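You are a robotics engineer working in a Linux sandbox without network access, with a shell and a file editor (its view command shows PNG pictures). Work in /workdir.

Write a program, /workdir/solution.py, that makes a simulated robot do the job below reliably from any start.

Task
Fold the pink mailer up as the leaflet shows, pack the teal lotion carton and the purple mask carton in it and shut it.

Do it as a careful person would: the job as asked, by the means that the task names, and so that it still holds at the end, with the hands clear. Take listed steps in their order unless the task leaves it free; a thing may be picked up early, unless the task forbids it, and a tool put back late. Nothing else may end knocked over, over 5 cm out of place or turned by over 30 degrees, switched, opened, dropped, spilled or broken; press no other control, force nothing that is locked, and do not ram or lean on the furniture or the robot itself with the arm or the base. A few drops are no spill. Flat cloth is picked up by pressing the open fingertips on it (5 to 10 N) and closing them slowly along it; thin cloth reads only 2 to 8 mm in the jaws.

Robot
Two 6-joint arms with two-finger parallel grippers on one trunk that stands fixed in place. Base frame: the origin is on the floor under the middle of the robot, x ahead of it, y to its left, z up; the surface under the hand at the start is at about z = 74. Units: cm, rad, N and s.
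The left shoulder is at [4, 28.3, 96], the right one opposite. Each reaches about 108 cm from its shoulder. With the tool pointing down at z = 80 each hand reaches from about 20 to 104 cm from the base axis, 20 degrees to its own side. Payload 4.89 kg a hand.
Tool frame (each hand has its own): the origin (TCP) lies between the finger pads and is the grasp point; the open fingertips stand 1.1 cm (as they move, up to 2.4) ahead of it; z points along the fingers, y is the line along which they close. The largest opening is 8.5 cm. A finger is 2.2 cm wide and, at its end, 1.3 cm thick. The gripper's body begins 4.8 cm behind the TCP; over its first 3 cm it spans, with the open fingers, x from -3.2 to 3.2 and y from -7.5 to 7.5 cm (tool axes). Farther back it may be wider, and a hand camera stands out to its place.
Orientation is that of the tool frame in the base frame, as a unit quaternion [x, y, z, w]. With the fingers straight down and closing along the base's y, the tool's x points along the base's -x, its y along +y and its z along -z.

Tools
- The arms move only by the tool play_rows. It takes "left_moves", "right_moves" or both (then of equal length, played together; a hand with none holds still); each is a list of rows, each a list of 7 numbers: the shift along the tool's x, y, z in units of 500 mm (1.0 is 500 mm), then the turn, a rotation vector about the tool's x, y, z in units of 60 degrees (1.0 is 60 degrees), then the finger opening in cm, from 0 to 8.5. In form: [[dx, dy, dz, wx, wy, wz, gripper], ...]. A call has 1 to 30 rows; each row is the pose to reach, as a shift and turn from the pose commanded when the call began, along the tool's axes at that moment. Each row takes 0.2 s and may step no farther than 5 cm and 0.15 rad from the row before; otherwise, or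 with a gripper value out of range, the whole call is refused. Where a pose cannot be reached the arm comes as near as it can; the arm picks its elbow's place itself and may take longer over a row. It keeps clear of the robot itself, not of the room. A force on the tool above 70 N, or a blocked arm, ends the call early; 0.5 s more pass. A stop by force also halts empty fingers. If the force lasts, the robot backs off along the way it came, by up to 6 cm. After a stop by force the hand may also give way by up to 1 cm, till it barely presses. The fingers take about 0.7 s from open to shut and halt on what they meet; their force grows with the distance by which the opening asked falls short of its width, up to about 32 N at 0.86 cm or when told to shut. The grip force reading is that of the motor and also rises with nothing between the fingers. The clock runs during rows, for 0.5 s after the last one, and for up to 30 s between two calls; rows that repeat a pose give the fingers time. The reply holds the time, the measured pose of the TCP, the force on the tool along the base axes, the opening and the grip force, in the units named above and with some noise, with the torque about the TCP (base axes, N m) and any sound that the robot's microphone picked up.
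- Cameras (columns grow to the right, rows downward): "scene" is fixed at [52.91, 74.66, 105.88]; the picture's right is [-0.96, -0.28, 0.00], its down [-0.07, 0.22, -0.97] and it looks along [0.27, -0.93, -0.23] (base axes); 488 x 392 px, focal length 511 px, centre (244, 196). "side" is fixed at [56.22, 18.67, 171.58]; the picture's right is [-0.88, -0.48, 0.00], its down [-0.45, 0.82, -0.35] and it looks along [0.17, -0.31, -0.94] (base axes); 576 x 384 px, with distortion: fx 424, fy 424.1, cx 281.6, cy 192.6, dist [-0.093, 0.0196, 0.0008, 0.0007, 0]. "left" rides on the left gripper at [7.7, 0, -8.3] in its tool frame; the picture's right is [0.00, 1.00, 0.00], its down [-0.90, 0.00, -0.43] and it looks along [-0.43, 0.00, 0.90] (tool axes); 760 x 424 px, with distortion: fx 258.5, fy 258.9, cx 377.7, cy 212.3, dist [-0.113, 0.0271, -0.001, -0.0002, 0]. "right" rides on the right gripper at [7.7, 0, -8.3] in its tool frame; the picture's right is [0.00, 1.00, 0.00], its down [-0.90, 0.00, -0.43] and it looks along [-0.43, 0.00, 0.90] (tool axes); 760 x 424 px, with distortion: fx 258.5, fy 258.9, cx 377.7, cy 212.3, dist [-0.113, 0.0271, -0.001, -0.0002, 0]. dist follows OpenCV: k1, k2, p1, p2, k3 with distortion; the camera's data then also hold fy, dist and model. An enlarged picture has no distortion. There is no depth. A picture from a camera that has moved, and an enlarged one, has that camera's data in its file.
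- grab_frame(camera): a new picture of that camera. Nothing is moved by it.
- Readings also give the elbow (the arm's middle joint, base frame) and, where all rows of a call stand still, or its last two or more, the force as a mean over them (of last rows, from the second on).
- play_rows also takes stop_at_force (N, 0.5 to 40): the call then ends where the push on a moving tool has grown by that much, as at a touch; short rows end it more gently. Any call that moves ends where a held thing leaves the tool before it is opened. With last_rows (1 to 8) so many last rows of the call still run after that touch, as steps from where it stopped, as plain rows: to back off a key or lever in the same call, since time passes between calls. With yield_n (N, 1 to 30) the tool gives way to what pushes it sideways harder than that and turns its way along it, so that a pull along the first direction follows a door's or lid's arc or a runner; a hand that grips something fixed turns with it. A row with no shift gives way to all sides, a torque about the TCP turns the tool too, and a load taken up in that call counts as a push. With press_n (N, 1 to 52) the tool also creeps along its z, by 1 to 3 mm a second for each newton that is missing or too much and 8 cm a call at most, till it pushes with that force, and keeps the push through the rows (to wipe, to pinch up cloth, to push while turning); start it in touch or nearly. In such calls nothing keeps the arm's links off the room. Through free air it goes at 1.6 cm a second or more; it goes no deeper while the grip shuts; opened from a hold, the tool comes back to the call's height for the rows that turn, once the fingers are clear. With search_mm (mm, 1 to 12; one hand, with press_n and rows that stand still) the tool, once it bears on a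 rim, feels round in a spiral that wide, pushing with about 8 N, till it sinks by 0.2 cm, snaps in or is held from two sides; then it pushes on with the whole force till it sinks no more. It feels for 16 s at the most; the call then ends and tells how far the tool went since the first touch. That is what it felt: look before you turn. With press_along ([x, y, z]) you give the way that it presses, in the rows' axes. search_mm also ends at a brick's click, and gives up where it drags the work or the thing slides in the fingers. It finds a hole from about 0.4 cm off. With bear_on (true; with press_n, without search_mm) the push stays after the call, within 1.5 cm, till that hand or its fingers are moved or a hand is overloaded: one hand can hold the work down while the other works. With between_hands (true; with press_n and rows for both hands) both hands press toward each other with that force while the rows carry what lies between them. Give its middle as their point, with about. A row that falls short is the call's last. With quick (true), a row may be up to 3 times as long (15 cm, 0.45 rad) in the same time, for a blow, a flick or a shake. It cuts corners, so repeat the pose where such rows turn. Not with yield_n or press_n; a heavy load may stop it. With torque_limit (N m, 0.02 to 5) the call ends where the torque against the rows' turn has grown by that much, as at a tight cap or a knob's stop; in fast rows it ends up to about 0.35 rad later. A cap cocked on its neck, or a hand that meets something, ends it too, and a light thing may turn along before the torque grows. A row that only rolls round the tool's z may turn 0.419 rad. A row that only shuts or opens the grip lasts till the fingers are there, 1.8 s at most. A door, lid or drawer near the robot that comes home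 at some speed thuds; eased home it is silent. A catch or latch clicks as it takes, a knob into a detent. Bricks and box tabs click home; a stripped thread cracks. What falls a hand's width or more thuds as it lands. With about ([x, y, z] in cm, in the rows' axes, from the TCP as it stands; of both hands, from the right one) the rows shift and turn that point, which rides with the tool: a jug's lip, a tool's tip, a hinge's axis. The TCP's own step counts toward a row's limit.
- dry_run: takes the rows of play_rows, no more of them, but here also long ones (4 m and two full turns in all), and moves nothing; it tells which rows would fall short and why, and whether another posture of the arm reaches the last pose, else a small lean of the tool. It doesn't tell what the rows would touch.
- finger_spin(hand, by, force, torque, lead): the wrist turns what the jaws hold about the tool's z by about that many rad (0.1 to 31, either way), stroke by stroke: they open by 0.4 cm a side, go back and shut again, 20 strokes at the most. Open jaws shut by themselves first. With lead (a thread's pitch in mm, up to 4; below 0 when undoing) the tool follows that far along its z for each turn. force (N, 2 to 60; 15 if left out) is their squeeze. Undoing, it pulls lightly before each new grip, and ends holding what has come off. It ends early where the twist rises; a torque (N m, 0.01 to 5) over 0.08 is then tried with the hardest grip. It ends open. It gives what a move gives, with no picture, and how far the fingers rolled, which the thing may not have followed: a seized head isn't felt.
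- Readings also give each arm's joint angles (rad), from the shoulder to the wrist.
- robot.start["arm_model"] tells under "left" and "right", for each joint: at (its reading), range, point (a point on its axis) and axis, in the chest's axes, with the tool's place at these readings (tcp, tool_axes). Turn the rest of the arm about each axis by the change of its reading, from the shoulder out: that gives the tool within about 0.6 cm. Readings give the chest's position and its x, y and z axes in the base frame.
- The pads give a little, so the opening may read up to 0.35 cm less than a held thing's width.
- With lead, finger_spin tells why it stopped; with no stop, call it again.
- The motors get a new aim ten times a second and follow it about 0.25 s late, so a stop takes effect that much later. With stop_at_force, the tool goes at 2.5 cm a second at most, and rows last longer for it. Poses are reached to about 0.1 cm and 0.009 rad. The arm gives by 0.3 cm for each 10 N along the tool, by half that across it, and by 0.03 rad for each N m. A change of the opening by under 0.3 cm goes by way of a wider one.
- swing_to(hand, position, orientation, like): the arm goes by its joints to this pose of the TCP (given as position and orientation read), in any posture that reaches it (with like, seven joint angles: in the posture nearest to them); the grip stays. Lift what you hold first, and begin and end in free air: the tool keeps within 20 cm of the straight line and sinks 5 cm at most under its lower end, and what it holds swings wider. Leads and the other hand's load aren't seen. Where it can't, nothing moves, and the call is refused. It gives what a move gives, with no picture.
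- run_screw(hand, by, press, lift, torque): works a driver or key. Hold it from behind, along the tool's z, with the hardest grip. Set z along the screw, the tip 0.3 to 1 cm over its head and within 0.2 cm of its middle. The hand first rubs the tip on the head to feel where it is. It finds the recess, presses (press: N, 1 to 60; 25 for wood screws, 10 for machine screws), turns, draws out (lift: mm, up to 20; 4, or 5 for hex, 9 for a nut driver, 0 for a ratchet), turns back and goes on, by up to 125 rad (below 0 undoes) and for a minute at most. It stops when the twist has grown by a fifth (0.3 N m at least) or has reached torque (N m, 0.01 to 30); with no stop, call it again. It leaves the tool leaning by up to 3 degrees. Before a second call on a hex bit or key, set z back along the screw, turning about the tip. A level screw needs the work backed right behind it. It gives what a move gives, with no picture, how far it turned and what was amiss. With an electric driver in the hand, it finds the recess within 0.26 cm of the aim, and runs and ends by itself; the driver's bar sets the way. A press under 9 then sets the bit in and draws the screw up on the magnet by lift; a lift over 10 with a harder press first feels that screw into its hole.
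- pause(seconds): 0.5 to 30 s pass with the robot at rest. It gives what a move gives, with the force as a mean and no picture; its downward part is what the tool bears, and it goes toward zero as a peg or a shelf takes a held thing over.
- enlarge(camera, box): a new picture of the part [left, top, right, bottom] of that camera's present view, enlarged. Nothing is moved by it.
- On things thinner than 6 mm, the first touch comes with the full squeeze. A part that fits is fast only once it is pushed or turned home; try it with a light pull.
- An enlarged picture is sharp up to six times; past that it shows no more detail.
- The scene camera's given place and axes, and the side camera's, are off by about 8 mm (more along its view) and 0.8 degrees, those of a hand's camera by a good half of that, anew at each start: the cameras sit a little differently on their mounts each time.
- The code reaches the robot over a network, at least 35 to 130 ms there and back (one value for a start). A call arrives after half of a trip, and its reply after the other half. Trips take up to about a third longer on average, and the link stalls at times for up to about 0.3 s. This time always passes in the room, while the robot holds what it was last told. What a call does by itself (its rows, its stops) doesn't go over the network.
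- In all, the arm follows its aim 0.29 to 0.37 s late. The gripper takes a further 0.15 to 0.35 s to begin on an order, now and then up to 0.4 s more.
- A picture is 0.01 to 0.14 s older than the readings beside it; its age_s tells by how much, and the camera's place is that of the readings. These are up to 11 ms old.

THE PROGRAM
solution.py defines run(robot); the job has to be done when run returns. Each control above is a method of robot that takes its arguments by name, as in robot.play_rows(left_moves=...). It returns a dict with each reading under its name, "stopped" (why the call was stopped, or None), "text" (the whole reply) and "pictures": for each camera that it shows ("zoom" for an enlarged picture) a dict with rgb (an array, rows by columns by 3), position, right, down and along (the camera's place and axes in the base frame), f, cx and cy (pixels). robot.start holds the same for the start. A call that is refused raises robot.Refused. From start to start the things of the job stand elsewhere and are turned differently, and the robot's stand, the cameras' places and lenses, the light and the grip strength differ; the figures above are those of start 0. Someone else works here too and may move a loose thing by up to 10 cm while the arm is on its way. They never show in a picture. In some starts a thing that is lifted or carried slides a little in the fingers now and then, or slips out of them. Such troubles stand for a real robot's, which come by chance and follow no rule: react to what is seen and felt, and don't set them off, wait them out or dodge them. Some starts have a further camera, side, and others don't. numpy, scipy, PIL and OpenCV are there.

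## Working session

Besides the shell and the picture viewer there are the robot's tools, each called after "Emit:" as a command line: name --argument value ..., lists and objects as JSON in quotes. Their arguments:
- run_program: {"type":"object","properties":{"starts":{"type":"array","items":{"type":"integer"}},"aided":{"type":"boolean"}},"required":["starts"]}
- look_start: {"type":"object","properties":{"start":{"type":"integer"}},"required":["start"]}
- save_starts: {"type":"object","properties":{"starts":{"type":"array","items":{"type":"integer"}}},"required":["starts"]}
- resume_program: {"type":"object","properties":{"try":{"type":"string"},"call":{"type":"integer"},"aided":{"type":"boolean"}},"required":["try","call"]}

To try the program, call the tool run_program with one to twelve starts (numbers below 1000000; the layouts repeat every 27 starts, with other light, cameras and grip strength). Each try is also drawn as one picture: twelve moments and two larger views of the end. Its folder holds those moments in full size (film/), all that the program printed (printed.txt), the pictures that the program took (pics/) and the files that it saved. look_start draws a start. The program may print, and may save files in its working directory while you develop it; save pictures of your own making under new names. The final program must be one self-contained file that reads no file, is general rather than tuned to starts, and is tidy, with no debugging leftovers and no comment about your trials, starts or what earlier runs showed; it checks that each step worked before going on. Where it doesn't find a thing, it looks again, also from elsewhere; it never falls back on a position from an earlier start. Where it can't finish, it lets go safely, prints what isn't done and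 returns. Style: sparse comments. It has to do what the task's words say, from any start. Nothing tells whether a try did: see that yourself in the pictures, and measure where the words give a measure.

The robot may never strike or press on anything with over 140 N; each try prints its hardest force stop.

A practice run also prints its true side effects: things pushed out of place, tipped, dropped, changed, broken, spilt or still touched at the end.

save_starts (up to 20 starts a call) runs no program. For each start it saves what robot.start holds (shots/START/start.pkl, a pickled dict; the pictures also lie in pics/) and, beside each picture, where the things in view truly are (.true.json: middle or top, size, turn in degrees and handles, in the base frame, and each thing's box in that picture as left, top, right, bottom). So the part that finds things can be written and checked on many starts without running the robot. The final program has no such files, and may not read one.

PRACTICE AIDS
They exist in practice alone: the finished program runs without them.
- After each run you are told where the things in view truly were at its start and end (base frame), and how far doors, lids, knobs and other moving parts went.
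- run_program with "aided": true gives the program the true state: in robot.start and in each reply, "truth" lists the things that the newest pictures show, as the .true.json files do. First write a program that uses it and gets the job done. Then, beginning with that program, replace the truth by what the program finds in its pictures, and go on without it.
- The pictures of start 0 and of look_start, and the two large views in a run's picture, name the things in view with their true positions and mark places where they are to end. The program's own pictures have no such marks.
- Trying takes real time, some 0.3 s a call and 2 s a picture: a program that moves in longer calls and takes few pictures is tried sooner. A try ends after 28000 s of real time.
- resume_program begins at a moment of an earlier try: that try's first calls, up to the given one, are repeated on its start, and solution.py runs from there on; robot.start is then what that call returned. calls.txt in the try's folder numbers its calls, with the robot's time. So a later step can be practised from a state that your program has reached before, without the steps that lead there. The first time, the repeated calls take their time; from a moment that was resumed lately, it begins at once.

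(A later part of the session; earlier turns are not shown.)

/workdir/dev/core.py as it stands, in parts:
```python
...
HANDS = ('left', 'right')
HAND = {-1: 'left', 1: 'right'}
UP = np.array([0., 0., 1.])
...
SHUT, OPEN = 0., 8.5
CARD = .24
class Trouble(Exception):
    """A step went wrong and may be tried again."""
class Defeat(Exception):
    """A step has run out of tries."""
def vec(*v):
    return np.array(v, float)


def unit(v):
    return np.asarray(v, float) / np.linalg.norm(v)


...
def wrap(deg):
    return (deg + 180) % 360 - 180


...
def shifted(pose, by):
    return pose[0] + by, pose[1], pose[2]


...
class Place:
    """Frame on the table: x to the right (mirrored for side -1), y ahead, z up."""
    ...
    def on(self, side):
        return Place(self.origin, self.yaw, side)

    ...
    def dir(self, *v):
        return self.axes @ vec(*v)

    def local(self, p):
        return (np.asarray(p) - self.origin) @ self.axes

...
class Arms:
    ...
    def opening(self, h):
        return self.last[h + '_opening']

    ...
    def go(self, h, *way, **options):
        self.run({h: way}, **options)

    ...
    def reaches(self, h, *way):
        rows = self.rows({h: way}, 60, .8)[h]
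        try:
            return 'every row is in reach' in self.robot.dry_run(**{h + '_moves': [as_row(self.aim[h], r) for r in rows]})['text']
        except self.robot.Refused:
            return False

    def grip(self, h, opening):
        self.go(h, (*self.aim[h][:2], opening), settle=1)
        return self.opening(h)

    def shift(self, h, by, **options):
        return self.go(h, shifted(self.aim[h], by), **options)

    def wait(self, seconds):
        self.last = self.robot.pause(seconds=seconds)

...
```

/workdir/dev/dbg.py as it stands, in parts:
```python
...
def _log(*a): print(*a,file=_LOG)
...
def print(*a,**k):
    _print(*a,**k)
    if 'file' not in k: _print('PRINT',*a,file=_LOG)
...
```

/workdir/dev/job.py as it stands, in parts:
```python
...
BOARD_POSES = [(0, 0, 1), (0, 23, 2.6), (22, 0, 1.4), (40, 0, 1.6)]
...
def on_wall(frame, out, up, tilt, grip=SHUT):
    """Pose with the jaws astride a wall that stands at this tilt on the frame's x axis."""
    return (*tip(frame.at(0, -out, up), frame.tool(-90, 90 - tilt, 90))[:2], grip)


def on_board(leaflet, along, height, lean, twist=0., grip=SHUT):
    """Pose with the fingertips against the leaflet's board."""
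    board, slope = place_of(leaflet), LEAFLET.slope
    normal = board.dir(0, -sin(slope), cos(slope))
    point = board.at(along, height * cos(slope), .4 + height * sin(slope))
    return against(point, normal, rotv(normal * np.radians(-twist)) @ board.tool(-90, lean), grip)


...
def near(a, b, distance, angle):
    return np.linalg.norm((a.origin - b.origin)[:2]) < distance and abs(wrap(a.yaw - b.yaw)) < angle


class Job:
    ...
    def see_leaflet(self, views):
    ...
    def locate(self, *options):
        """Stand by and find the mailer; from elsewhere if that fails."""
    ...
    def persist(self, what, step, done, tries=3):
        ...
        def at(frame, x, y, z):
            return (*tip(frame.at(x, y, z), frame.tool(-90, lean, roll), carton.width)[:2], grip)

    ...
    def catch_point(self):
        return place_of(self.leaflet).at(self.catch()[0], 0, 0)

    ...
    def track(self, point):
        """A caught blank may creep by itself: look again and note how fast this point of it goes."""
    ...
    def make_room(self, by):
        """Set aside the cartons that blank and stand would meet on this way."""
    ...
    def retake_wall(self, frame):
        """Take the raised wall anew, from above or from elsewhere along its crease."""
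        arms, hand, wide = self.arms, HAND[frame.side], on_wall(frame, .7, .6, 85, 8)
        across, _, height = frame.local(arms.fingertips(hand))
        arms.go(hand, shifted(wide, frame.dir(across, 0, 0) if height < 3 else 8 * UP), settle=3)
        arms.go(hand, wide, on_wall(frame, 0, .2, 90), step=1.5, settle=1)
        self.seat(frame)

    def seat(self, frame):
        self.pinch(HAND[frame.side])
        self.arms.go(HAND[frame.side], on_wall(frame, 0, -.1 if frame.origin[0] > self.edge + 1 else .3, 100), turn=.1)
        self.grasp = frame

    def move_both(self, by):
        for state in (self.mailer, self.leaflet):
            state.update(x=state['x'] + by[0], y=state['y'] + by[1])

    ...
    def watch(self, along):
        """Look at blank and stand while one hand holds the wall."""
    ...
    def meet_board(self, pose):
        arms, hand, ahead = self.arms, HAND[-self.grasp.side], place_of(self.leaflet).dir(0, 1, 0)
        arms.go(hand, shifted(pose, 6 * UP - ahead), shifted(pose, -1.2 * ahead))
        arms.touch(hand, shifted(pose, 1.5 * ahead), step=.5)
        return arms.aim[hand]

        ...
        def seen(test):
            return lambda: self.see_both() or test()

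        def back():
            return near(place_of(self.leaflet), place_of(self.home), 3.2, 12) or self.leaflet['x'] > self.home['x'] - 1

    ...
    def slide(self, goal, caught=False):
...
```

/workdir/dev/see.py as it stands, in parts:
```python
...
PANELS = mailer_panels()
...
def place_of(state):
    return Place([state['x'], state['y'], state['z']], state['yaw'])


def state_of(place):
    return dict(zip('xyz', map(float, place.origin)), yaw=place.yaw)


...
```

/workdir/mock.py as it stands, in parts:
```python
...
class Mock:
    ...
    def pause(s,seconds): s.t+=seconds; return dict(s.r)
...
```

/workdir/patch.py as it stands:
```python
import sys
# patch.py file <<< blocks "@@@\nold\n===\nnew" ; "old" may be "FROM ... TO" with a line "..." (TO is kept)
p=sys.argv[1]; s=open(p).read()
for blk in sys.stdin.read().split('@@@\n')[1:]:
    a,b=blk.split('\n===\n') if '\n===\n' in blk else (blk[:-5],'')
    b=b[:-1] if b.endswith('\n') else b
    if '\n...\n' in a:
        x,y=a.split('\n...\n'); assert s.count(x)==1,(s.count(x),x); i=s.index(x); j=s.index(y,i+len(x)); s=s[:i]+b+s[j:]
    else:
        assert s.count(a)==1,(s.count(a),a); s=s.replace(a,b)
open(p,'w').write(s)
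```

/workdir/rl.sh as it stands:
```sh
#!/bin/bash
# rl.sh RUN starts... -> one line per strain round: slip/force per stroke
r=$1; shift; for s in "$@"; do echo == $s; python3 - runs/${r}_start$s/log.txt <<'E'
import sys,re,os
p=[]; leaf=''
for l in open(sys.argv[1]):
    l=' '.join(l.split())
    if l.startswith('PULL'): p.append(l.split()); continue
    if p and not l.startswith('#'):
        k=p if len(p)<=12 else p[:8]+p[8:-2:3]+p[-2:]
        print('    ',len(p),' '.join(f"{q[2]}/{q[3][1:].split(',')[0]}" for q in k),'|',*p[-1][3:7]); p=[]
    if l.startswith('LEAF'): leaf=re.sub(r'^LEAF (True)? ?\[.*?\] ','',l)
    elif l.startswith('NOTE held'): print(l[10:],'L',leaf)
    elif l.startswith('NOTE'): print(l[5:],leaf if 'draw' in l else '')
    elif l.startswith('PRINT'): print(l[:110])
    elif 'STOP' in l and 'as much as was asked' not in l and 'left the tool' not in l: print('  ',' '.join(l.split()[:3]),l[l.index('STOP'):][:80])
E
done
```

```bash
cd /workdir && sed -n '/^class Arms/,$p' dev/core.py
```

```text
class Arms:
    def __init__(self, robot):
        self.robot, self.last = robot, robot.start
        self.aim = {}
        for h in HANDS:
            grip = self.opening(h)
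            self.aim[h] = (*self.pose(h), min(grip, OPEN) if grip > .45 else SHUT)

    def pose(self, h):
        return vec(*self.last[h + '_position']), Rot.from_quat(self.last[h + '_orientation']).as_matrix()

    def opening(self, h):
        return self.last[h + '_opening']

    def fingertips(self, h):
        p, R, grip = self.aim[h]
        return p + R[:, 2] * tip_length(grip)

    def force(self, h):
        return vec(*self.last.get(h + '_mean force', self.last[h + '_ft_force']))

    def rows(self, ways, step, turn):
        now = {h: self.aim[h] for h in ways}
        rows = {h: [] for h in ways}
        for k in range(max(map(len, ways.values()))):
            goal = {h: w[min(k, len(w) - 1)] for h, w in ways.items()}
            ends = {h: (split(now[h][1]), split(goal[h][1])) for h in ways}
            n = max(max(np.linalg.norm(goal[h][0] - now[h][0]) / step, np.linalg.norm(b - a) * 1.15 / turn)
                    for h, (a, b) in ends.items())
            n = max(1, int(np.ceil(n - 1e-6)))
            for h, (a, b) in ends.items():
                (p, _, g), (q, _, e) = now[h], goal[h]
                rows[h] += [(p + (q - p) * t, join(a + (b - a) * t), g + (e - g) * t) for t in np.arange(1, n + 1) / n]
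            now = goal
        return rows

    def move(self, ways, step=3.5, turn=.14, settle=0, carrying=False, **options):
        """Play waypoints (position, orientation, opening) per hand; returns why it stopped, if it did."""
        rows = {h: r + r[-1:] * settle for h, r in self.rows(ways, step, turn).items()}
        while any(rows.values()):
            moves = {h + '_moves': [as_row(self.aim[h], pose) for pose in r[:30]] for h, r in rows.items()}
            self.last = reply = self.robot.play_rows(**moves, **options)
            stopped, played = reply['stopped'], max(map(len, moves.values()))
            if stopped:
                row = re.search(r'row (\d+)', stopped)
                played = min(played, int(row.group(1))) if row else played
            elif any('out of reach' in key for key in reply):
                stopped = 'out of reach'
            for h, r in rows.items():
                goal = r[played - 1]
                self.aim[h] = (*self.pose(h), goal[2]) if stopped or 'press_n' in options else goal
            if stopped and (carrying or 'left the tool' not in stopped):
                return stopped
            if stopped:
                rows = self.rows({h: r[played - 1:] for h, r in rows.items()}, step * 1.01, turn * 1.01)
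            else:
                rows = {h: r[played:] for h, r in rows.items()}

    def rest(self, ways, **options):
        """End in free air, where the measured pose is the commanded one; a press leaves the two apart."""
        self.run(ways, settle=2, **options)
        for h in ways:
            self.aim[h] = (*self.pose(h), self.aim[h][2])

    def run(self, ways, **options):
        stopped = self.move(ways, **options)
        if stopped:
            raise Trouble(f'a move was stopped: {stopped}')

    def go(self, h, *way, **options):
        self.run({h: way}, **options)

    def both(self, left, right, **options):
        self.run({'left': left, 'right': right}, **options)

    def touch(self, h, *way, newtons=3, step=.35):
        return bool(self.move({h: way}, step=step, stop_at_force=newtons))

    def ease(self, h, *way, short=0.):
        """Move slowly through what should be free air, up to this distance from the end."""
        if self.touch(h, *way, newtons=5, step=1) and np.linalg.norm(self.aim[h][0] - way[-1][0]) > short:
            raise Trouble(f'the {h} hand met something unexpected')

    def reaches(self, h, *way):
        rows = self.rows({h: way}, 60, .8)[h]
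        try:
            return 'every row is in reach' in self.robot.dry_run(**{h + '_moves': [as_row(self.aim[h], r) for r in rows]})['text']
        except self.robot.Refused:
            return False

    def grip(self, h, opening):
        self.go(h, (*self.aim[h][:2], opening), settle=1)
        return self.opening(h)

    def shift(self, h, by, **options):
        return self.go(h, shifted(self.aim[h], by), **options)

    def wait(self, seconds):
        self.last = self.robot.pause(seconds=seconds)

    def bear(self, h, newtons):
        """Press straight down and keep pressing."""
        along = [float(v) for v in -UP @ self.aim[h][1]]
        self.go(h, self.aim[h], settle=6, press_n=newtons, press_along=along, bear_on=True)
```

```bash
cd /workdir && sed -n '/    def far_wall/,/    def see_both/p' dev/job_v69.py | head -40; sed -n '/    def pull_free/,/    def set_down/p' dev/job_v69.py; sed -n '/    def flatten/,/    def free_blank/p' dev/job_v69.py; sed -n '/^PANELS/,/^[A-Z]* = /p' dev/see.py | head -40; grep -n "PANELS" dev/*.py | grep -v job_v | head
```

```text
    def far_wall(self):
        def merit(crease):
            return crease.dir(0, 1, 0) @ (unit(self.catch_point() - crease.origin) + vec(.5, 0, 0))

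        return max(HANDLES, key=lambda wall: merit(self.crease(wall)))

    def skew(self, wall):
        return wrap(self.leaflet['yaw'] - self.crease(wall).yaw)

    def handle(self, wall):
        """Point of the crease from which the pull is nearly square to the wall."""
        crease, half = self.crease(wall), HANDLES[wall]
        x, y, _ = crease.local(self.catch_point())
        slant = np.tan(np.radians(.3 * self.skew(wall)))
        low, high = (-half, half - 3.5) if slant > 0 else (3.5 - half, half)
        return Place(crease.at(np.clip(x + y * slant, low, high), 0, 0), crease.yaw)

    def near_end(self, wall):
        crease = self.crease(wall)
        return Place(crease.at(-HANDLES[wall] * np.clip(8 * crease.dir(1, 0, 0)[0], -1, 1), 0, 0), crease.yaw)

    def see_both(self):
    def pull_free(self):
        """One hand holds the blank by the wall opposite the catch while the other works the stand off it."""
        arms, wall = self.arms, next((wall for wall in HANDLES if self.mailer.get(wall)), self.far_wall())
        raised = self.mailer.get(wall, 0) > 35
        if not raised:
            self.draw_out(wall)
        if not self.catch():
            return
        along, depths = self.catch()[0], []
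        side = 1 if .8 * place_of(self.leaflet).at(along, -14, 0)[1] > self.handle(wall).origin[1] else -1
        if raised:
            self.retake_wall(self.handle(wall).on(side))
            self.mailer[wall] = 100
        else:
            self.take_wall(wall, side)
        while True:
            self.watch(along)
            _log('  NOTE held', HAND[side], 't', round(arms.last['time']), self.grasp.origin[:2].round(), self.crease(wall).local(self.grasp.origin)[:2].round(1), 'skew', round(self.skew(wall)), self.catch() and self.crease(wall).local(self.catch_point())[:2].round(1), 'str', round(self.strength))
            if not self.catch():
                break
            along, depth = self.catch()
            depths.append(depth)
            if len(depths) > 6 and min(depths[-6:]) > min(depths[:-6]) - .3:
                break
            self.work_loose(wall, hard=any(np.diff(depths) > -1.2))
        stuck = self.catch()
        if self.grasp.origin[0] < self.edge + 1:
            self.set_down()
        arms.grip(HAND[side], 8)
        arms.shift(HAND[side], 12 * UP)
        if stuck:
            raise Defeat("the blank is stuck fast in the leaflet's stand")

    def set_down(self):
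    def flatten(self, wall):
        """One fingertip pins the blank while the other rocks down on the wall that served as a handle."""
        blank, overhang = place_of(self.mailer), self.edge - self.crease(wall).origin[0]
        if overhang > 1:
            return self.slide(Place(blank.origin + vec(overhang + 3, 0, 0), blank.yaw))
        frame = self.crease(wall).on(-1 if self.crease(wall).origin[1] > 0 else 1)
        arms, hand, flat = self.arms, HAND[frame.side], tip(frame.at(0, .8, -.35), frame.tool(0, 0, 90), 7.5)
        way = [swung(flat, frame.at(0, 5.2, 0), np.cross(frame.dir(0, -1, 0), UP), a) for a in (36, 24, 12, 0)]
        arms.go(hand, shifted(way[0], 10 * UP), shifted(way[0], 2 * UP))
        arms.go(hand, *way, step=.6, turn=.08)
        arms.wait(8)
        self.lift_off(hand)

    def free_blank(self):
PANELS = mailer_panels()


class Shape:
    """Flat faces whose place follows from a state: x, y, z, yaw, pitch, roll and crease angles."""

    def __init__(self, colour, thickness=0.):
        self.colour, self.thickness = colour, thickness
        faces = self.faces({})
        self.first = np.cumsum([0] + [len(f) for f in faces[:-1]])
        marks = [(k, first + i, first + (i + 1) % len(face), t)
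                 for k, (face, first) in enumerate(zip(faces, self.first)) for i in range(len(face))
                 for t in np.linspace(0, 1, int(np.linalg.norm(face[(i + 1) % len(face)] - face[i]) / .45) + 1, endpoint=False)]
        self.face, self.start, self.end, self.part = (np.array(column) for column in zip(*marks))

    def corners(self, state):
        R = rz(state['yaw']) @ rotv(np.radians([state.get('roll', 0), state.get('pitch', 0), 0]))
        return np.vstack(self.faces(state)) @ R.T + vec(state['x'], state['y'], state['z'])

    def rim(self, state):
        corners = self.corners(state)
        return corners[self.start] + self.part[:, None] * (corners[self.end] - corners[self.start])

    def skin(self, state, view):
        """Shift from each rim point to the surface that the camera sees, and the rim's direction."""
        corners = self.corners(state)
        a, b, c = (corners[self.first + i] for i in range(3))
        normals = np.cross(b - a, c - a)
        normals *= (np.sign(((view.position - a) * normals).sum(1)) / np.linalg.norm(normals, axis=1))[:, None]
        return normals[self.face] * self.thickness / 2, corners[self.end] - corners[self.start]

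    def silhouette(self, pixels, size, scale=1):
        mask = np.zeros([n * scale for n in size], np.uint8)
        fixed = np.round(((np.clip(pixels, -999, 1999) + .5) * scale - .5) * 8).astype(np.int32)
        for k in range(len(self.first)):
            cv2.fillPoly(mask, [fixed[self.face == k]], 1, shift=3)
        return mask


class Mailer(Shape):
dev/fallback_053.py:248:PANELS = mailer_panels()
dev/fallback_053.py:290:        for name, (parent, point, way, _) in PANELS.items():
dev/fallback_053.py:299:        return [np.array(PANELS[name][3]) @ R[:, :2].T + t for name, (R, t) in self.frames(state).items()]
dev/job.py:379:        blank, (_, point, (x, y), _) = place_of(self.mailer), PANELS[wall]
dev/see.py:27:PANELS = mailer_panels()
dev/see.py:69:        for name, (parent, point, way, _) in PANELS.items():
dev/see.py:78:        return [np.array(PANELS[name][3]) @ R[:, :2].T + t for name, (R, t) in self.frames(state).items()]
dev/see_v53.py:27:PANELS = mailer_panels()
dev/see_v53.py:69:        for name, (parent, point, way, _) in PANELS.items():
dev/see_v53.py:78:        return [np.array(PANELS[name][3]) @ R[:, :2].T + t for name, (R, t) in self.frames(state).items()]
```

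```bash
cd /workdir && sed -n 1,27p dev/see.py; sed -n 62,84p dev/see.py; python3 - <<'E'
import re
t=open('/workdir/runs/070_start121/log.txt').read().splitlines()
print([l[150:] for l in t if l.startswith('#159 ')])
E
grep -n "arms.wait\|robot.pause" dev/job.py dev/core.py dev/see.py; sed -n 62,212p dev/job.py
```

```text
def mirrored(half):
    return half + [(-x, y) for x, y in half[::-1]]


def mailer_panels():
    """Name: (parent, point on the crease, way out from it, outline in the flat blank)."""
    panels = {
        'base': (None, None, None, mirrored([(8.82, -5.15), (8.82, 5.15)])),
        'front': ('base', (0, -5.15), (0, -1), mirrored([(8.6, -5.15), (8.6, -11.27), (1.2, -11.27), (.4, -10.4)])),
        'back': ('base', (0, 5.15), (0, 1), mirrored([(8.6, 5.15), (8.6, 11.3)])),
        'lid': ('back', (0, 11.24), (0, 1), mirrored([(7.8, 11.24), (7.8, 21.25)])),
        'flap': ('lid', (0, 21.2), (0, 1), mirrored([(7.35, 21.2), (7.3, 24.9), (7., 25.7), (6.4, 26.25), (5.5, 26.5)]))}
    ear = [(8.49, 5.5), (12.9, 5.5), (13.3, 5.9), (13.3, 9.5), (10.8, 10.9), (8.49, 11.1)]
    wing = [(7.7, 11.45), (9.1, 11.75), (10.4, 12.6), (11.7, 13.95), (12.95, 15.7), (12.95, 18.65), (7.7, 20.55)]
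    for side, name in HAND.items():
        for part, parent, outline in (
                ('front ear', 'front', [(x, -y) for x, y in ear]), ('back ear', 'back', ear), ('wing', 'lid', wing),
                ('outer', 'base', [(8.82, -5.27), (15, -5.27), (15, 5.27), (8.82, 5.27)]),
                ('top', name + ' outer', [(14.92, -4.92), (15.6, -4.92), (15.6, 4.92), (14.92, 4.92)]),
                ('inner', name + ' top', [(15.6, -4.92), (21.47, -4.62), (21.47, 4.62), (15.6, 4.92)])):
            panels[f'{name} {part}'] = parent, (side * outline[0][0], 0), (side, 0), [(side * x, y) for x, y in outline]
    return panels


PANELS = mailer_panels()
            cv2.fillPoly(mask, [fixed[self.face == k]], 1, shift=3)
        return mask


class Mailer(Shape):
    def frames(self, state):
        frames = {}
        for name, (parent, point, way, _) in PANELS.items():
            R, t = frames[parent] if parent else (np.eye(3), UP * CARD / 2)
            if state.get(name):
                fold, pivot = rotv(vec(way[1], -way[0], 0) * np.radians(state[name])), vec(*point, 0)
                R, t = R @ fold, R @ (pivot - fold @ pivot) + t
            frames[name] = R, t
        return frames

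    def faces(self, state):
        return [np.array(PANELS[name][3]) @ R[:, :2].T + t for name, (R, t) in self.frames(state).items()]

    def point(self, state, panel, x, y):
        """Where a point of the flat blank has gone."""
        R, t = self.frames(state)[panel]
        return place_of(state).at(*(R @ vec(x, y, 0) + t))

['ce on the tool passed its limit at 70 N (the readings are from']
dev/job.py:503:                arms.wait(.5)
dev/job.py:568:                    arms.wait(6)
dev/job.py:710:        arms.wait(8)
dev/job.py:893:        arms.wait(10)
dev/job.py:930:                    arms.wait(5)
dev/job.py:1067:        arms.wait(4)
dev/job.py:1098:        arms.wait(8)
dev/job.py:1125:        arms.wait(10)
dev/job.py:1135:        arms.wait(2)
dev/core.py:224:        self.last = self.robot.pause(seconds=seconds)
    def __init__(self, robot):
        self.robot, self.arms = robot, Arms(robot)
        self.cameras = {h: Camera() for h in HANDS}
        self.top, self.cartons, self.strength, self.speed, self.seen = 74., {}, 56, np.zeros(3), 0.
        self.spot = self.mailer = self.leaflet = self.taken = self.grasp = None

    # Looking

    def look(self, *hands):
        return [View(self.robot.grab_frame(camera=h)['pictures'][h], self.cameras[h]) for h in hands or HANDS]

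    def tour(self, stops):
        views, floor = [], Place([0, 0, self.top])
        for point, lean in stops:
            self.arms.both(*([tip(floor.on(side).at(*point), floor.on(side).tool(*lean))] for side in HAND), step=4.5, settle=2)
            views += self.look()
        return views

    def survey(self):
        """Find the blank, calibrate both hand cameras on its outline, then find the rest."""
        anywhere = {'x': 78, 'y': 0, 'z': self.top, 'yaw': 0}
        for stops in (SURVEY, SECOND_SURVEY, SURVEY):
            views = self.tour(stops)
            for camera in self.cameras.values():
                camera.mount = np.zeros(6)
            guess = search(MAILER, views, anywhere, np.arange(52, 102, 2.5), np.arange(-40, 41, 2.5), np.arange(0, 360, 10))
            self.mailer, quality = fit(MAILER, views, guess, FREE, calibrate=True)
            self.edge = table_edge(views, self.top)
            if quality > .65 and self.edge:
                break
        else:
            raise Trouble('the flat mailer or the table edge is not found')
        self.see_leaflet(views)
        self.home = self.leaflet and dict(self.leaflet)
        known = Plan.cover(MAILER, self.mailer)
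        for carton in (TEAL, PURPLE):
            self.cartons[carton] = anywhere
            self.find_carton(carton, views)
            known |= Plan.cover(carton, self.cartons[carton])
        self.clutter = Plan.clutter(views, self.top, known) & (Plan.x > self.edge + 1)
        blocked = Plan.y[self.clutter & (Plan.x < self.edge + 28) & (Plan.distance(known) > 4)]
        right, left = blocked[blocked < -15].max(initial=-75), blocked[blocked > 15].min(initial=75)
        centre = np.clip(0, right + 41, left - 41) if left - right > 82 else (left + right) / 2
        self.spot = Place([self.edge + 7.6, centre, self.top], -90)
        self.reversed = Place([max(self.edge + 12.5, 72.5), centre, self.top], 90)

    def see_leaflet(self, views):
        guess = self.leaflet or {'x': self.edge + 43, 'y': 0, 'z': self.top, 'yaw': -90}
        xs, ys = (np.arange(-r, r + 1, 1.5) for r in ((12, 12) if self.leaflet else (19.5, 42)))
        guess = search(LEAFLET, views, guess, guess['x'] + xs, guess['y'] + ys, guess['yaw'] + np.arange(-45, 46, 5))
        found, quality = fit(LEAFLET, views, guess, FREE)
        if quality > .5:
            self.leaflet = found
        return quality > .5

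    def see_carton(self, carton, views, radius):
        state = self.cartons[carton]
        for wide in (False, True):
            if wide:
                xs, ys = (np.arange(max(state[k] - radius, a), min(state[k] + radius, b), 1.5) for k, a, b in (('x', 50, 112), ('y', -62, 62)))
                state = search(carton, views, state, xs, ys, np.arange(0, 180, 15))
            found, quality = fit(carton, views, state, FREE, reaches=(9, 6, 4, 3, 3))
            if quality > .45 and agreement(carton, views, found) > 9:
                self.cartons[carton] = found
                return True
        return False

    def find_carton(self, carton, views):
        if not (self.see_carton(carton, views, 70) or any(self.see_carton(carton, self.tour(s), 70) for s in (SECOND_SURVEY, SURVEY))):
            raise Trouble(f'the {carton.name} is not found')

    def see_mailer(self, views, options=({},), radius=14, good=.55):
        """Fit each set of crease angles and keep the one that the pictures bear out, the first if in doubt."""
        for wide in (False, True):
            fits = []
            for option in options:
                guess = {**self.mailer, **option}
                if wide:
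                    steps, turn = np.arange(-radius, radius + 1, 2.), 48 if radius < 30 or guess.get('back') else 180
                    guess = search(MAILER, views, guess, guess['x'] + steps, guess['y'] + steps, guess['yaw'] + np.arange(-turn, turn + 1, 6))
                state, quality = fit(MAILER, views, guess, looseness(guess))
                fits.append((agreement(MAILER, views, state) + 4 * (not fits), quality, state))
            _, quality, state = max(fits, key=lambda f: f[0])
            if quality > good:
                self.mailer, self.seen = state, self.arms.last['time']
                return True
        return False

    def locate(self, *options):
        """Stand by and find the mailer; from elsewhere if that fails."""
        self.stand_by()
        self.views = self.look()
        if not self.see_mailer(self.views, options or ({},)):
            self.views = self.tour(SECOND_SURVEY)
            self.stand_by()
            if not any(self.see_mailer(self.views, options or ({},), radius) for radius in (24, 44)):
                raise Trouble('the mailer is not found in the shape expected')
        return place_of(self.mailer)

    def confirm(self, *hands):
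        """The mailer's place once it is held; it must not have been moved since the last look."""
        before = place_of(self.mailer)
        if not self.see_mailer(self.look(*hands)):
            return before
        if not near(before, place_of(self.mailer), 1.6, 6):
            raise Trouble('the mailer has moved')
        return place_of(self.mailer)

    def glance(self, side, *options):
        """Look with one hand while the other holds on."""
        self.stand_by(side)
        if not self.see_mailer(self.look(HAND[side]), options):
            raise Trouble('the mailer is not seen')

    # Common moves

    def stand_by(self, *sides):
        frames = [self.spot.on(side) for side in sides or HAND]
        self.arms.rest({HAND[f.side]: [tip(f.at(25, -8, 22), f.tool(-20, 25))] for f in frames})

    def retreat(self):
        """Put back what was taken, let go and back both hands out along their fingers, then up."""
        arms = self.arms
        if self.taken and arms.opening(self.taken[0]) > 2.5:
            hand, pose = self.taken
            rise = max(self.top + 11 - arms.aim[hand][0][2], 0)
            arms.move({hand: [shifted(arms.aim[hand], rise * UP), shifted(pose, 10 * UP), shifted(pose, 1.5 * UP)]}, step=2)
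            arms.touch(hand, pose)
        self.taken = None
        for hand in sorted(HANDS, key=lambda h: -arms.aim[h][0][2]):
            p, R = arms.pose(hand)
            arms.aim[hand] = p, R, arms.aim[hand][2]
            if .1 < arms.opening(hand) < 6:
                arms.move({hand: [(p, R, max(arms.opening(hand) + 1, 2.5))]}, settle=2)
            out = backed(arms.aim[hand], 7)
            arms.move({hand: [out, shifted(out, UP * np.clip(self.top + 26 - out[0][2], 0, 16))]}, step=2)

    def persist(self, what, step, done, tries=3):
        for _ in range(tries):
            try:
                step()
            except Trouble as trouble:
                print(f'{what}: {trouble}')
                self.retreat()
            if done():
                return
        raise Defeat(f'could not {what}')

    # Cartons

    def grasps(self, carton, state, leans):
```

```bash
cd /workdir && sed -n '/    # Holding/,/    def roll_side/p' dev/job.py; for f in runs/06[89]_start*; do ./rl.sh $(basename $f | cut -d_ -f1) ${f##*start} 2>/dev/null | grep -v "regrip\|STOP\|^  " | grep -B1 -A1 "^lever" | grep -o "^lever\|skew [-0-9]*\|\[[-0-9. ]*\]$\|None$" | tr '\n' ' ' | cut -c1-330 | sed "s|^|${f##*/} L$((${f##*start}%27)): |"; done | grep lever
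```

```text
    # Holding

    def pinch(self, hand):
        if not .1 < self.arms.grip(hand, SHUT) < .7:
            raise Trouble('the card is not between the fingers')

    def hold_front(self, side, slack=3., height=2.8, opening=4.5):
        """The hand opposite the working side pinches the front wall and presses the box down."""
        box = self.put_in_place()
        arms, frame, hand = self.arms, box.on(side), HAND[-side]
        pose = (*tip(frame.at(-2.7, -5.15, height), frame.tool(180, 30, -90), 4.5)[:2], opening)
        pose = swung(pose, box.at(0, -5.15, .12), box.dir(1, 0, 0), slack)
        lean = frame.dir(0, -6.1 * cos(min(self.mailer['front'] + slack, 90)), 0)
        arms.go(hand, shifted(backed(pose, 10), frame.dir(0, -1, 0)), shifted(backed(pose, 5), lean), step=2.5)
        arms.ease(hand, shifted(backed(pose, 2), lean), pose)
        self.pinch(hand)
        arms.bear(hand, 14)
        return self.confirm(HAND[side]).on(side)

    def hold_top(self, side):
        """Two fingertips press on a side wall's outer edge, clear of the lid."""
        arms, frame, hand = self.arms, self.put_in_place().on(side), HAND[side]
        pose = tip(frame.at(9.45, -1.2, 6.2), frame.tool(0, 18, 90), 5)
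        arms.go(hand, shifted(pose, frame.dir(4, 0, 8)), shifted(pose, .8 * UP), step=2.5, settle=1)
        arms.bear(hand, 20)
        return self.confirm(HAND[-side]).on(-side)

    def lift_off(self, hand):
        pose = self.arms.aim[hand]
        self.arms.go(hand, shifted(pose, .8 * UP), shifted(pose, 2 * UP), shifted(backed(pose, 6), 8 * UP))

    def let_go(self, hand, opening=4.5, back=9):
        self.arms.grip(hand, opening)
        self.arms.go(hand, backed(self.arms.aim[hand], back), step=2.5)

    # Folding

    def fold_wall(self, wall):
        """Lift the near wall where it overhangs the table and crease it well past upright."""
        arms, side = self.arms, -1 if self.mailer['y'] > 0 else 1
        pusher, holder = HAND[side], HAND[-side]
        length, x, low, overlap, turn = (21.45, -4.5, 56, 2.4, 180) if wall == 'back' else (6.05, -6.3, 35, 1.8, 0)
        frame = Place(place_of(self.mailer).origin, self.mailer['yaw'] - turn, side)
        hold = against(frame.at(-13.4, 2.3, CARD), UP, frame.tool(180, 56, 90))
        arms.go(holder, shifted(hold, 10 * UP), shifted(hold, 1 * UP), settle=1)
        arms.bear(holder, 22)
        frame = Place(self.confirm(pusher).origin, self.mailer['yaw'] - turn, side)

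        def push(angle, radius):
            normal = frame.dir(0, -sin(angle), -cos(angle))
            point = frame.at(x, -5.15 - radius * cos(angle), .12 + radius * sin(angle)) + normal * .12
            return against(point, normal, frame.tool(-90, np.interp(angle, [35, 80, 95, 150], [35, low, low, 35])))

        far = length - overlap + .9
        under = shifted(push(0, far), -(1.45 * overlap + 1.2) * UP)
        before = shifted(under, frame.dir(0, -3.5, 0))
        arms.go(pusher, shifted(before, 14 * UP), before, settle=1)
        arms.ease(pusher, under, short=1.2)
        arms.go(pusher, *[push(a, far) for a in (0, 15, 30, 45, 60, 75, 85)], *[push(a, 4.4) for a in range(90, 140, 8)], step=1.4)
        arms.go(pusher, push(165, 4.4), step=.4)
        arms.wait(10)
        arms.go(pusher, *[push(a, 4.4) for a in np.linspace(165, 70, 6)], backed(push(70, 4.4), 6), step=1.2)
        self.lift_off(holder)

    def raise_wall(self, wall):
        def fold():
            if wall == 'front':
                self.put_in_place(.7, 4)
            elif not self.mailer.get(wall):
                self.bring_to_edge()
            self.fold_wall(wall)

        def upright():
            ears = {f'{h} {wall} ear': -12 for h in HANDS}
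            self.locate(*[{wall: a, **ears} for a in (88, 70, 45)], {wall: 0, **dict.fromkeys(ears, 0)})
            return self.mailer[wall] > 80

        self.persist(f'fold the {wall} wall up', fold, upright)

    def fold_ears(self, frame):
        arms, hand = self.arms, HAND[frame.side]

        def push(end, angle):
            toward, lean, roll, radius, z = (-20, 12, 0, 3.2, 2.4) if end < 0 else (
                np.interp(angle, [45, 75, 110, 145], v) for v in
                ([0, -25, -55, -75], [48, 37, 26, 24], [90, 62, 25, 0], [3.9, 3.7, 3.2, 3.2], [1.9, 2.2, 2.4, 2.4]))
            normal = frame.dir(sin(angle), end * cos(angle), 0)
            point = frame.at(8.49 + radius * cos(angle), end * (5.3 - radius * sin(angle)), z) + normal * .12
            return against(point, normal, frame.tool(toward, lean, roll))

        for end in (1, -1):
            start = shifted(push(end, -30), frame.dir(0, 2 * end, 0))
            way_in = [frame.dir(10, -6, 7), frame.dir(6, 0, 1)] if end > 0 else [7 * UP]
            for rise in (0, .5, 1):
                arms.go(hand, *[shifted(start, by) for by in way_in], start, step=2.5)
                jammed = arms.touch(hand, *[shifted(push(end, a), rise * UP) for a in np.linspace(-30, 158, 13)], newtons=15, step=.8)
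                if not jammed:
                    arms.wait(5)
                    arms.go(hand, *[push(end, a) for a in (140, 120, 100, 80)], step=.45)
                arms.shift(hand, frame.dir(2.3 if end > 0 else 1.5, 0, 0))
                arms.go(hand, shifted(arms.aim[hand], frame.dir(0, -2, 7) if end > 0 else frame.dir(2, 0, 7)), step=2.5)
                if not jammed:
                    break
            else:
                raise Trouble('an ear is jammed')

    def turn_ears_in(self, side):
        def fold():
            self.fold_ears(self.hold_front(side))
            self.let_go(HAND[-side])

        def folded():
            self.locate(*[on_side(side, {'front ear': a, 'back ear': b}) for a in (85, 20) for b in (85, 20)])
            return min(self.mailer[f'{HAND[side]} {wall} ear'] for wall in ('front', 'back')) > 60

        self.persist(f'fold the {HAND[side]} ears in', fold, folded)

    def right_back_wall(self, frame):
        """Push the lid from behind until the back wall stands upright."""
        arms, hand = self.arms, HAND[frame.side]

        def push(angle):
            normal = frame.dir(0, sin(angle), -cos(angle))
            return against(frame.at(10.8, 5.15 + 11 * cos(angle), 11 * sin(angle)) + normal * .12, normal, frame.tool(0, 50, 90))

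        outside = frame.dir(5, 0, 2)
        arms.go(hand, shifted(push(58), outside), push(58), *[push(a) for a in (70, 80, 90, 96)], step=2.5, settle=1)
        arms.go(hand, push(80), shifted(push(80), outside), step=2.5)

    def nudge_ears(self, frame):
        """An ear that has sprung out would jam the rising wall."""
        arms, hand = self.arms, HAND[frame.side]
        for y, z in ((-1.8, 7), (1.8, 0)):
            outside, inside = (against(frame.at(x, y, 2), frame.dir(1, 0, 0), frame.tool(-50, 28)) for x in (11, 7.9))
            arms.go(hand, shifted(outside, frame.dir(z / 3, 0, z)), outside, step=2.5)
            arms.go(hand, inside, step=.8, settle=2)
            arms.go(hand, shifted(inside, frame.dir(1.6, 0, 0)), step=.3)
        arms.go(hand, outside, shifted(outside, frame.dir(4, -2, 4)))

    def roll_side(self, frame):
069_start112 L4: skew 1 [-7.3 5.9] lever skew 1 [-8. 5.9] lever skew 1 [-8.7 5.9] lever skew 1 [-9.4 5.9] lever skew 1 [-9.8 5.9] lever skew 1 [-9.8 5.9] 
069_start121 L13: skew 2 [19.5 3.5] lever skew 1 [18.8 4.1] lever skew 1 [18.6 4.1] lever skew 1 [18.6 4.1] lever skew 1 [18.5 4.2] lever skew 1 [18.5 4.2] lever skew 1 [18.4 4.2] 
069_start122 L14: skew 1 [ 2. -0.4] lever skew 2 [ 1.8 -0.4] lever skew 1 [ 1.6 -0.4] lever skew 2 [ 1.4 -0.4] lever skew 1 [ 1.2 -0.4] lever skew 1 [ 1. -0.4] 
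069_start139 L4: skew 1 [-7.6 5.9] lever skew 1 [-8.2 5.9] lever skew 1 [-8.7 5.9] lever skew 1 [-9.3 5.9] lever skew 1 [-9.8 5.9] lever skew 1 [-9.8 5.9] 
069_start68 L14: skew 2 [ 2.3 -0.4] lever skew 2 [ 2.1 -0.4] lever skew 1 [ 1.8 -0.4] lever skew 1 [ 1.6 -0.4] lever skew 1 [ 1.6 -0.5] lever skew 1 [ 1.3 -0.5] 
069_start85 L4: skew 1 [-7.3 5.9] lever skew 1 [-8. 5.9] lever skew 1 [-8.7 5.9] lever skew 1 [-9.4 5.9] lever skew 1 [-9.7 5.9] lever skew 1 [-9.8 5.9] 
069_start99 L18: skew -2 [18.6 2.6] lever skew -1 [18.6 2.6] lever skew 0 [18.7 2.2] lever skew 0 [18.8 2.1] lever skew 0 [14.8 2. ] lever skew 1 [14.9 1.9] lever skew 3 [14.8 1.7] lever skew 4 [14.9 1.7] skew -1 [19. 1.9] lever skew -3 [18.8 2.5] lever skew -4 [18.9 2.7] 
```

```bash
cd /workdir && cp dev/job.py dev/job_v70.py && cp dev/core.py dev/core_v70.py && python3 patch.py dev/core.py <<'E'
@@@
            if stopped and (carrying or 'left the tool' not in stopped):
===
            if stopped and 'limit' in stopped:
                self.give_way(*HANDS)
            if stopped and (carrying or 'left the tool' not in stopped):
@@@
    def rest(self, ways, **options):
...
    def run(self, ways, **options):
===
    def give_way(self, *hands):
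        for h in hands:
            self.aim[h] = (*self.pose(h), self.aim[h][2])

    def rest(self, ways, **options):
        """End in free air, where the measured pose is the commanded one; a press leaves the two apart."""
        self.run(ways, settle=2, **options)
        self.give_way(*ways)

@@@
        self.last = self.robot.pause(seconds=seconds)
===
        self.last = self.robot.pause(seconds=seconds)
        if self.last.get('stopped'):
            self.give_way(*HANDS)
        return self.last.get('stopped')
E
python3 patch.py dev/job.py <<'E'
@@@
HANDLES = {'front': 5.5, 'left inner': 2.5, 'right inner': 2.5}
===
HANDLES = {'front': 5.5, 'left front ear': 1.2, 'right front ear': 1.2}
@@@
def rear_of(leaflet):
===
def crease_of(mailer, panel):
    """Frame on the middle of a panel's crease, its y pointing into the blank."""
    blank, (_, point, (x, y), outline) = place_of(mailer), PANELS[panel]
    middle = np.where((x, y), point, np.mean(outline, axis=0))
    return Place(blank.at(*middle, CARD / 2), blank.yaw + np.degrees(np.arctan2(x, -y)))


def rear_of(leaflet):
@@@
            spread[wall] = 8
            spread.update({f'{h} {wall} ear': 12 for h in HANDS if not state.get(h + ' outer')})
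===
            spread[wall] = 8
        for hand in HANDS:
            if (state.get(wall) or state.get(f'{hand} {wall} ear')) and not state.get(hand + ' outer'):
                spread[f'{hand} {wall} ear'] = 12
@@@
        self.spot = self.mailer = self.leaflet = self.taken = self.grasp = None
===
        self.spot = self.mailer = self.leaflet = self.taken = self.grasp = self.wall = None
@@@
    def crease(self, wall):
...
        if not self.see_leaflet(self.views):
===
    def crease(self):
        return crease_of(self.mailer, self.wall)

    def far_wall(self):
        """The panel to hold the blank by: across from the catch, near the robot and none the worse for an early crease."""
        def merit(crease):
            return crease.dir(0, 1, 0) @ (unit(self.catch_point() - crease.origin) + vec(.5, 0, 0))

        return max(HANDLES, key=lambda wall: merit(crease_of(self.mailer, wall)))

    def skew(self):
        return wrap(self.leaflet['yaw'] - self.crease().yaw)

    def handle(self):
        """Point of the crease from which a pull keeps the blank askew; lying square in the joint, it sticks."""
        crease, half = self.crease(), min(HANDLES[self.wall], 3.5)
        x, y, _ = crease.local(self.catch_point())
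        return Place(crease.at(np.clip(x + np.copysign(.29 * y, self.skew()), -half, half), 0, 0), crease.yaw)

    def near_end(self):
        crease = self.crease()
        return Place(crease.at(-HANDLES[self.wall] * np.clip(8 * crease.dir(1, 0, 0)[0], -1, 1), 0, 0), crease.yaw)

    def see_both(self):
        self.locate(*[{self.wall: angle} for angle in (55, 18) if self.mailer.get(self.wall)])
@@@
    def shortfall(self, wall):
        end = self.near_end(wall)
===
    def shortfall(self):
        end = self.near_end()
@@@
    def draw_out(self, wall):
...
        arms.go(hand, on_wall(frame, 3, .2, 50, OPEN))
===
    def draw_out(self):
        """Slide the blank, and the stand with it, until the wall overhangs the table."""
        def aside():
            y = self.crease().origin[1] - self.spot.origin[1]
            return y - np.clip(y, -14, 14)

        self.make_room(vec(-max(self.shortfall(), 0) - 3, -aside(), 0))
        for extra in range(3, 11):
            _log('  NOTE draw', self.wall, self.catch() and round(self.shortfall(), 1), self.speed[:2])
            if not self.catch() or self.shortfall() < 0:
                return
            blank = place_of(self.mailer)
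            self.slide(Place(blank.origin - vec(1.1 * self.shortfall() + extra + 14 * max(self.speed[0], 0), aside(), 0), blank.yaw), caught=True)
            self.leaflet.update(state_of(Place(place_of(self.leaflet).origin + place_of(self.mailer).origin - blank.origin, self.leaflet['yaw'])), z=self.top)
            if self.speed[0] > .25 and self.shortfall() < -3:
                return
            self.see_both()
        raise Trouble('the blank does not slide')

    def take_wall(self, side):
        """Bend the overhanging wall upright and seat the fingertips in its crease, where it cannot pull out."""
        arms, hand = self.arms, HAND[side]
        arms.go(hand, shifted(on_wall(self.near_end().on(side), 3, .2, 50, OPEN), 9 * UP + 3 * self.speed), step=4.5, settle=1)
        self.track(lambda: self.crease().origin)
        frame = Place(self.near_end().origin + 4 * self.speed, self.crease().yaw, side)
        out = max(-.4, (frame.origin[0] + abs(frame.dir(1.1, 0, 0)[0]) + .4 - self.edge) / frame.dir(0, 1, 0)[0] - 3.4)
        if out > 1.1:
            raise Trouble('the blank has crept back onto the table')
        self.mailer[self.wall] = 100
@@@
        self.move_both(seat.origin - self.near_end(wall).origin)
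===
        self.move_both(seat.origin - self.near_end().origin)
@@@
        arms.go(hand, shifted(wide, frame.dir(across, 0, 0) if height < 3 else 8 * UP), settle=3)
===
        arms.go(hand, shifted(wide, frame.dir(across, 0, 0) if height < 3 else 8 * UP), settle=1)
        arms.rest({hand: [arms.aim[hand]]})
@@@
            arms.aim[HAND[side]] = (*arms.pose(HAND[side]), OPEN)
===
            arms.aim[HAND[side]] = (*arms.pose(HAND[side]), OPEN)
@@@
    def reach_board(self, along, turns, grip, advance, shifts):
...
                if self.arms.reaches(
===
    def reach_board(self, along, turns, advance):
        """Pose of the free hand on the board; first draws the work nearer if that is out of reach or the stand far back."""
        side = -self.grasp.side
        least = min(self.grasp.origin[0] - self.edge - 2.5, max(rear_of(self.leaflet) - rear_of(self.home) + 2, 0))
        for nearer in np.arange(least, 15, 1.2):
            for lean, twist, height in BOARD_POSES:
                pose, by = on_board(self.leaflet, along, height, lean, twist * side, OPEN), vec(-nearer, 0, 0)
@@@
    def strain(self, along, way, turns, hard, grip=OPEN):
...
        catch, seated, limit =
===
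    def strain(self, along, way, turns, hard):
        """Draw blank and stand apart along this way while the hand on the board twists the stand through these turns.

        For a hard pull the holding hand presses on the table, which adds friction to its pinch, and the other hand advances.
        Returns the greatest force reached.
        """
        arms, holder, hand = self.arms, HAND[self.grasp.side], HAND[-self.grasp.side]
        stop = self.meet_board(self.reach_board(along, turns, (4.5 if hard else 1) * way))
@@@
            if gap > .7:
===
            if gap > .7 and pull > 25:
@@@
pull if gap > .6 else 99)
===
max(pull, 24) if gap > .6 else 99)
@@@
                if hard and (jammed or not twist):
                    arms.wait(6)
===
                if hard and (jammed or not twist) and arms.wait(6):
                    break
@@@
        self.mailer.update(state_of(Place(place_of(self.mailer).origin + by, self.mailer['yaw'])))
...
    def set_down(self):
===
        self.mailer.update(state_of(Place(place_of(self.mailer).origin + by, self.mailer['yaw'])))
        return max(pulls)

    def work_loose(self, hard):
        """Twisting the stand to and fro under a steady pull walks the card out of its joint."""
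        side, board, skew = self.grasp.side, place_of(self.leaflet), self.skew()
        if not near(self.handle(), self.grasp, 2, 7) or not .15 < self.arms.opening(HAND[side]) < .6:
            self.retake_wall(self.handle().on(side))
            _log('  NOTE regrip')
        _log('  NOTE', 'hard' if hard else 'soft')
        way = unit((self.catch_point() - self.grasp.origin) * [1, 1, 0])
        square = np.degrees(np.arcsin(np.cross(board.dir(0, 1, 0), way)[2]))
        swing = np.copysign(14, square)
        turns = square + vec(-np.clip(square, -11, 11), *(swing, -swing) * (5 if hard else 2), 0)
        turns = np.copysign(np.maximum((skew + turns) * np.sign(skew), 10), skew) - skew
        return self.strain(np.clip(self.catch()[0], -15.5, 15.5), way, turns, hard)

    def pull_free(self):
        """One hand holds the blank by a wall across from the catch while the other works the stand off it."""
        if not self.mailer.get(self.wall):
            self.wall = self.far_wall()
        raised = self.mailer.get(self.wall, 0) > 35
        if not raised:
            self.draw_out()
        if not self.catch():
            return
        along, depths, force = self.catch()[0], [], 0
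        side = 1 if .8 * place_of(self.leaflet).at(along, -14, 0)[1] > self.handle().origin[1] else -1
        if raised:
            self.retake_wall(self.handle().on(side))
            self.mailer[self.wall] = 100
        else:
            self.take_wall(side)
        while True:
            self.watch(along)
            _log('  NOTE held', HAND[side], 't', round(self.arms.last['time']), self.grasp.origin[:2].round(), self.crease().local(self.grasp.origin)[:2].round(1), 'skew', round(self.skew()), self.catch() and self.crease().local(self.catch_point())[:2].round(1), 'str', round(self.strength))
            if not self.catch():
                break
            along, depth = self.catch()
            depths.append(depth)
            if len(depths) > 8 and min(depths[-6:]) > min(depths[1:-6]) - .3:
                break
            force = self.work_loose(hard=force > 25 and any(np.diff(depths) > -1.2))
        stuck = self.catch()
        if self.grasp.origin[0] < self.edge + 1:
            self.set_down()
        self.arms.grip(HAND[side], 8)
        self.arms.shift(HAND[side], 12 * UP)
        if stuck:
            raise Defeat("the blank is stuck fast in the leaflet's stand")

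@@@
        blank, crease = place_of(self.mailer), self.crease('front')
===
        blank, crease = place_of(self.mailer), self.crease()
@@@
        if self.mailer.get('front', 0) > 30:
            self.persist('flatten the blank', self.flatten, seen(lambda: self.mailer['front'] < 30), 4)
===
        if self.mailer.get(self.wall, 0) > 30:
            self.persist('flatten the blank', self.flatten, seen(lambda: self.mailer[self.wall] < 30), 4)
E
grep -n "BOARD_POSES" dev/job.py; sed -n '/    def reach_board/,/    def meet_board/p' dev/job.py; grep -n "def on_board" -A7 dev/job.py | head -10; grep -n "on_board(" dev/job.py | cut -c1-150; cat dev/dbg.py | head -60
```

```text
9:BOARD_POSES = [(0, 0, 1), (0, 23, 2.6), (22, 0, 1.4), (40, 0, 1.6)]
520:            for lean, twist, height in BOARD_POSES:
    def reach_board(self, along, turns, advance):
        """Pose of the free hand on the board; first draws the work nearer if that is out of reach or the stand far back."""
        side = -self.grasp.side
        least = min(self.grasp.origin[0] - self.edge - 2.5, max(rear_of(self.leaflet) - rear_of(self.home) + 2, 0))
        for nearer in np.arange(least, 15, 1.2):
            for lean, twist, height in BOARD_POSES:
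                pose, by = on_board(self.leaflet, along, height, lean, twist * side, OPEN), vec(-nearer, 0, 0)                if self.arms.reaches(HAND[side], *[shifted(swung(pose, self.catch_point(), UP, t), by + advance) for t in (0, min(turns), max(turns))]):
                    if abs(nearer) > .5:
                        self.draw_by(nearer)
                        self.move_both(by)
                    return shifted(pose, by)
        raise Trouble('the leaflet is out of reach')

    def meet_board(self, pose):
24:def on_board(leaflet, along, height, lean, twist=0., grip=SHUT):
25-    """Pose with the fingertips against the leaflet's board."""
26-    board, slope = place_of(leaflet), LEAFLET.slope
27-    normal = board.dir(0, -sin(slope), cos(slope))
28-    point = board.at(along, height * cos(slope), .4 + height * sin(slope))
29-    return against(point, normal, rotv(normal * np.radians(-twist)) @ board.tool(-90, lean), grip)
30-
31-
24:def on_board(leaflet, along, height, lean, twist=0., grip=SHUT):
521:                pose, by = on_board(self.leaflet, along, height, lean, twist * side, OPEN), vec(-nearer, 0, 0)                if self.arms.reaches
640:        now, goal = ([on_board(state, 13 * side, 4.5, 45) for side in HAND] for state in (self.leaflet, self.home))


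# ---- debug layer
import sys as _sys, pickle as _pickle, time as _time
np.set_printoptions(precision=2, suppress=True, linewidth=170)
_LOG=open('log.txt','w',buffering=1); _T={}; _CALLS=[0]; _NOW=[0]
_SH={'front wall':'F','back wall':'B','lid':'L','tuck flap':'T','right front ear':'rfe','left front ear':'lfe','right back ear':'rbe','left back ear':'lbe','right outer wall':'ro','left outer wall':'lo','right wall top':'rt','left wall top':'lt','right inner wall':'ri','left inner wall':'li','left lid wing':'lw','right lid wing':'rw'}
_ME={'front':'F','back':'B','lid':'L','flap':'T','right front ear':'rfe','left front ear':'lfe','right back ear':'rbe','left back ear':'lbe','right outer':'ro','left outer':'lo','right top':'rt','left top':'lt','right inner':'ri','left inner':'li','left wing':'lw','right wing':'rw'}
def _log(*a): print(*a,file=_LOG)
def _truth(r):
    t=r.get('truth') or []
    if isinstance(t,dict): t=t.get('things',t)
    return {x['name'].replace('pink mailer ',''):x for x in t}
def _tstr(T):
    m=T.get('pink mailer')
    return (f"{m['centre']} {m['yaw']:.0f} t{m['tilt']:.0f} " if m else '')+' '.join(f"{s}={T[k]['now']:.0f}" for k,s in _SH.items() if k in T and abs(T[k]['now'])>.9)
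def _cstr(T): return ' '.join(f"{k[:4]}{v['centre']}{v['yaw']:.0f}t{v['tilt']:.0f}" for k,v in T.items() if 'carton' in k)
def _where():
    f=_sys._getframe(2)
    while f and not isinstance(f.f_locals.get('self'),Job): f=f.f_back
    return f'{f.f_code.co_name}:{f.f_lineno}' if f else '?'
class _Spy:
    def __init__(s,r): s._r=r; s.start=r.start; s.Refused=r.Refused
    def __getattr__(s,n):
        def call(**k):
            if _CALLS[0]>MAXCALLS or _NOW[0]>MAXTIME: raise SystemExit('call limit')
            _CALLS[0]+=1; r=getattr(s._r,n)(**k); T=_truth(r); _NOW[0]=r.get('time',_NOW[0])
            if n=='grab_frame': _T.update(T)
            elif n=='dry_run': _log(f'#{_CALLS[0]} dry',_where(),*k,r['text'][:110].replace('\n',' '))
            elif n!='enlarge':
                w=_where(); f=' '.join(f"{h[0]}F{np.round(r.get(h+'_mean force',r[h+'_ft_force']),0)}g{r[h+'_opening']:.2f}" for h in HANDS)
                z=' '.join(f"{h[0]}{np.round(r[h+'_position'],1)}" for h in HANDS if h+'_moves' in k)
                _log(f"#{_CALLS[0]} t{r['time']:.0f} {w} {z} {f} | {_tstr(T)}",_cstr(T) if w[:3] in('pic','par','put') else '',r.get('heard') or '',('STOP '+r['stopped'][:90]) if r['stopped'] else '',*[x[:60] for x in r if 'reach' in x])
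            return r
        return call
_fit=fit; _Q=[]
def fit(shape,views,guess,spread,*a,**k):
    st,q=_fit(shape,views,guess,spread,*a,**k); _Q.append(round(float(q),2)); return st,q
def _mstr(m): return f"[{m['x']:.2f} {m['y']:.2f}] {wrap(m['yaw']):.1f} "+' '.join(f"{s}={m[k]:.0f}" for k,s in _ME.items() if abs(m.get(k,0))>.9)
def _wrap(name,after):
    old=getattr(Job,name)
    def new(self,*a,**k):
        _Q.clear(); t=_time.time(); r=old(self,*a,**k); after(self,r,a,_time.time()-t); return r
    setattr(Job,name,new)
def _m(self,r,a,dt):
    _log(f'  SEE {r} n{len(a[0])} q{_Q} {dt:.1f}s',_mstr(self.mailer),'\n   TRUE',_tstr(_T))
def _c(self,r,a,dt):
    c=self.cartons[a[0]]; t=_T.get(a[0].name,{})
    _log(f"  SEE {a[0].colour} {r} q{_Q} [{c['x']:.2f} {c['y']:.2f}] {c['yaw']:.1f} TRUE",t.get('centre'),t.get('yaw'))
_wrap('see_leaflet',lambda s,r,a,dt:_log('  LEAF',r,_Q,s.leaflet and _mstr(s.leaflet),s.catch() and np.round(s.catch(),1))); _wrap('see_mailer',_m); _wrap('see_carton',_c)
_wrap('survey',lambda s,r,a,dt:_log('  SURVEY',_Q,_mstr(s.mailer),'edge',round(s.edge,2),'centre',s.spot.origin[1],*[c.mount for c in s.cameras.values()]))
def _snap(job,h):
    job.robot.grab_frame(camera='scene'); v=job.look(h); st,q=_fit(MAILER,v,job.mailer,looseness(job.mailer))
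    return f'  SNAP #{_CALLS[0]} q{q:.2f} {_mstr(st)} TRUE {_tstr(_T)}'
_print=print; _NP=[0]
def print(*a,**k):
    _print(*a,**k)
    if 'file' not in k: _print('PRINT',*a,file=_LOG)
def _save(job,k):
    d={n:v for n,v in job.__dict__.items() if n in('top','mailer','edge','clutter','leaflet','home')}
```

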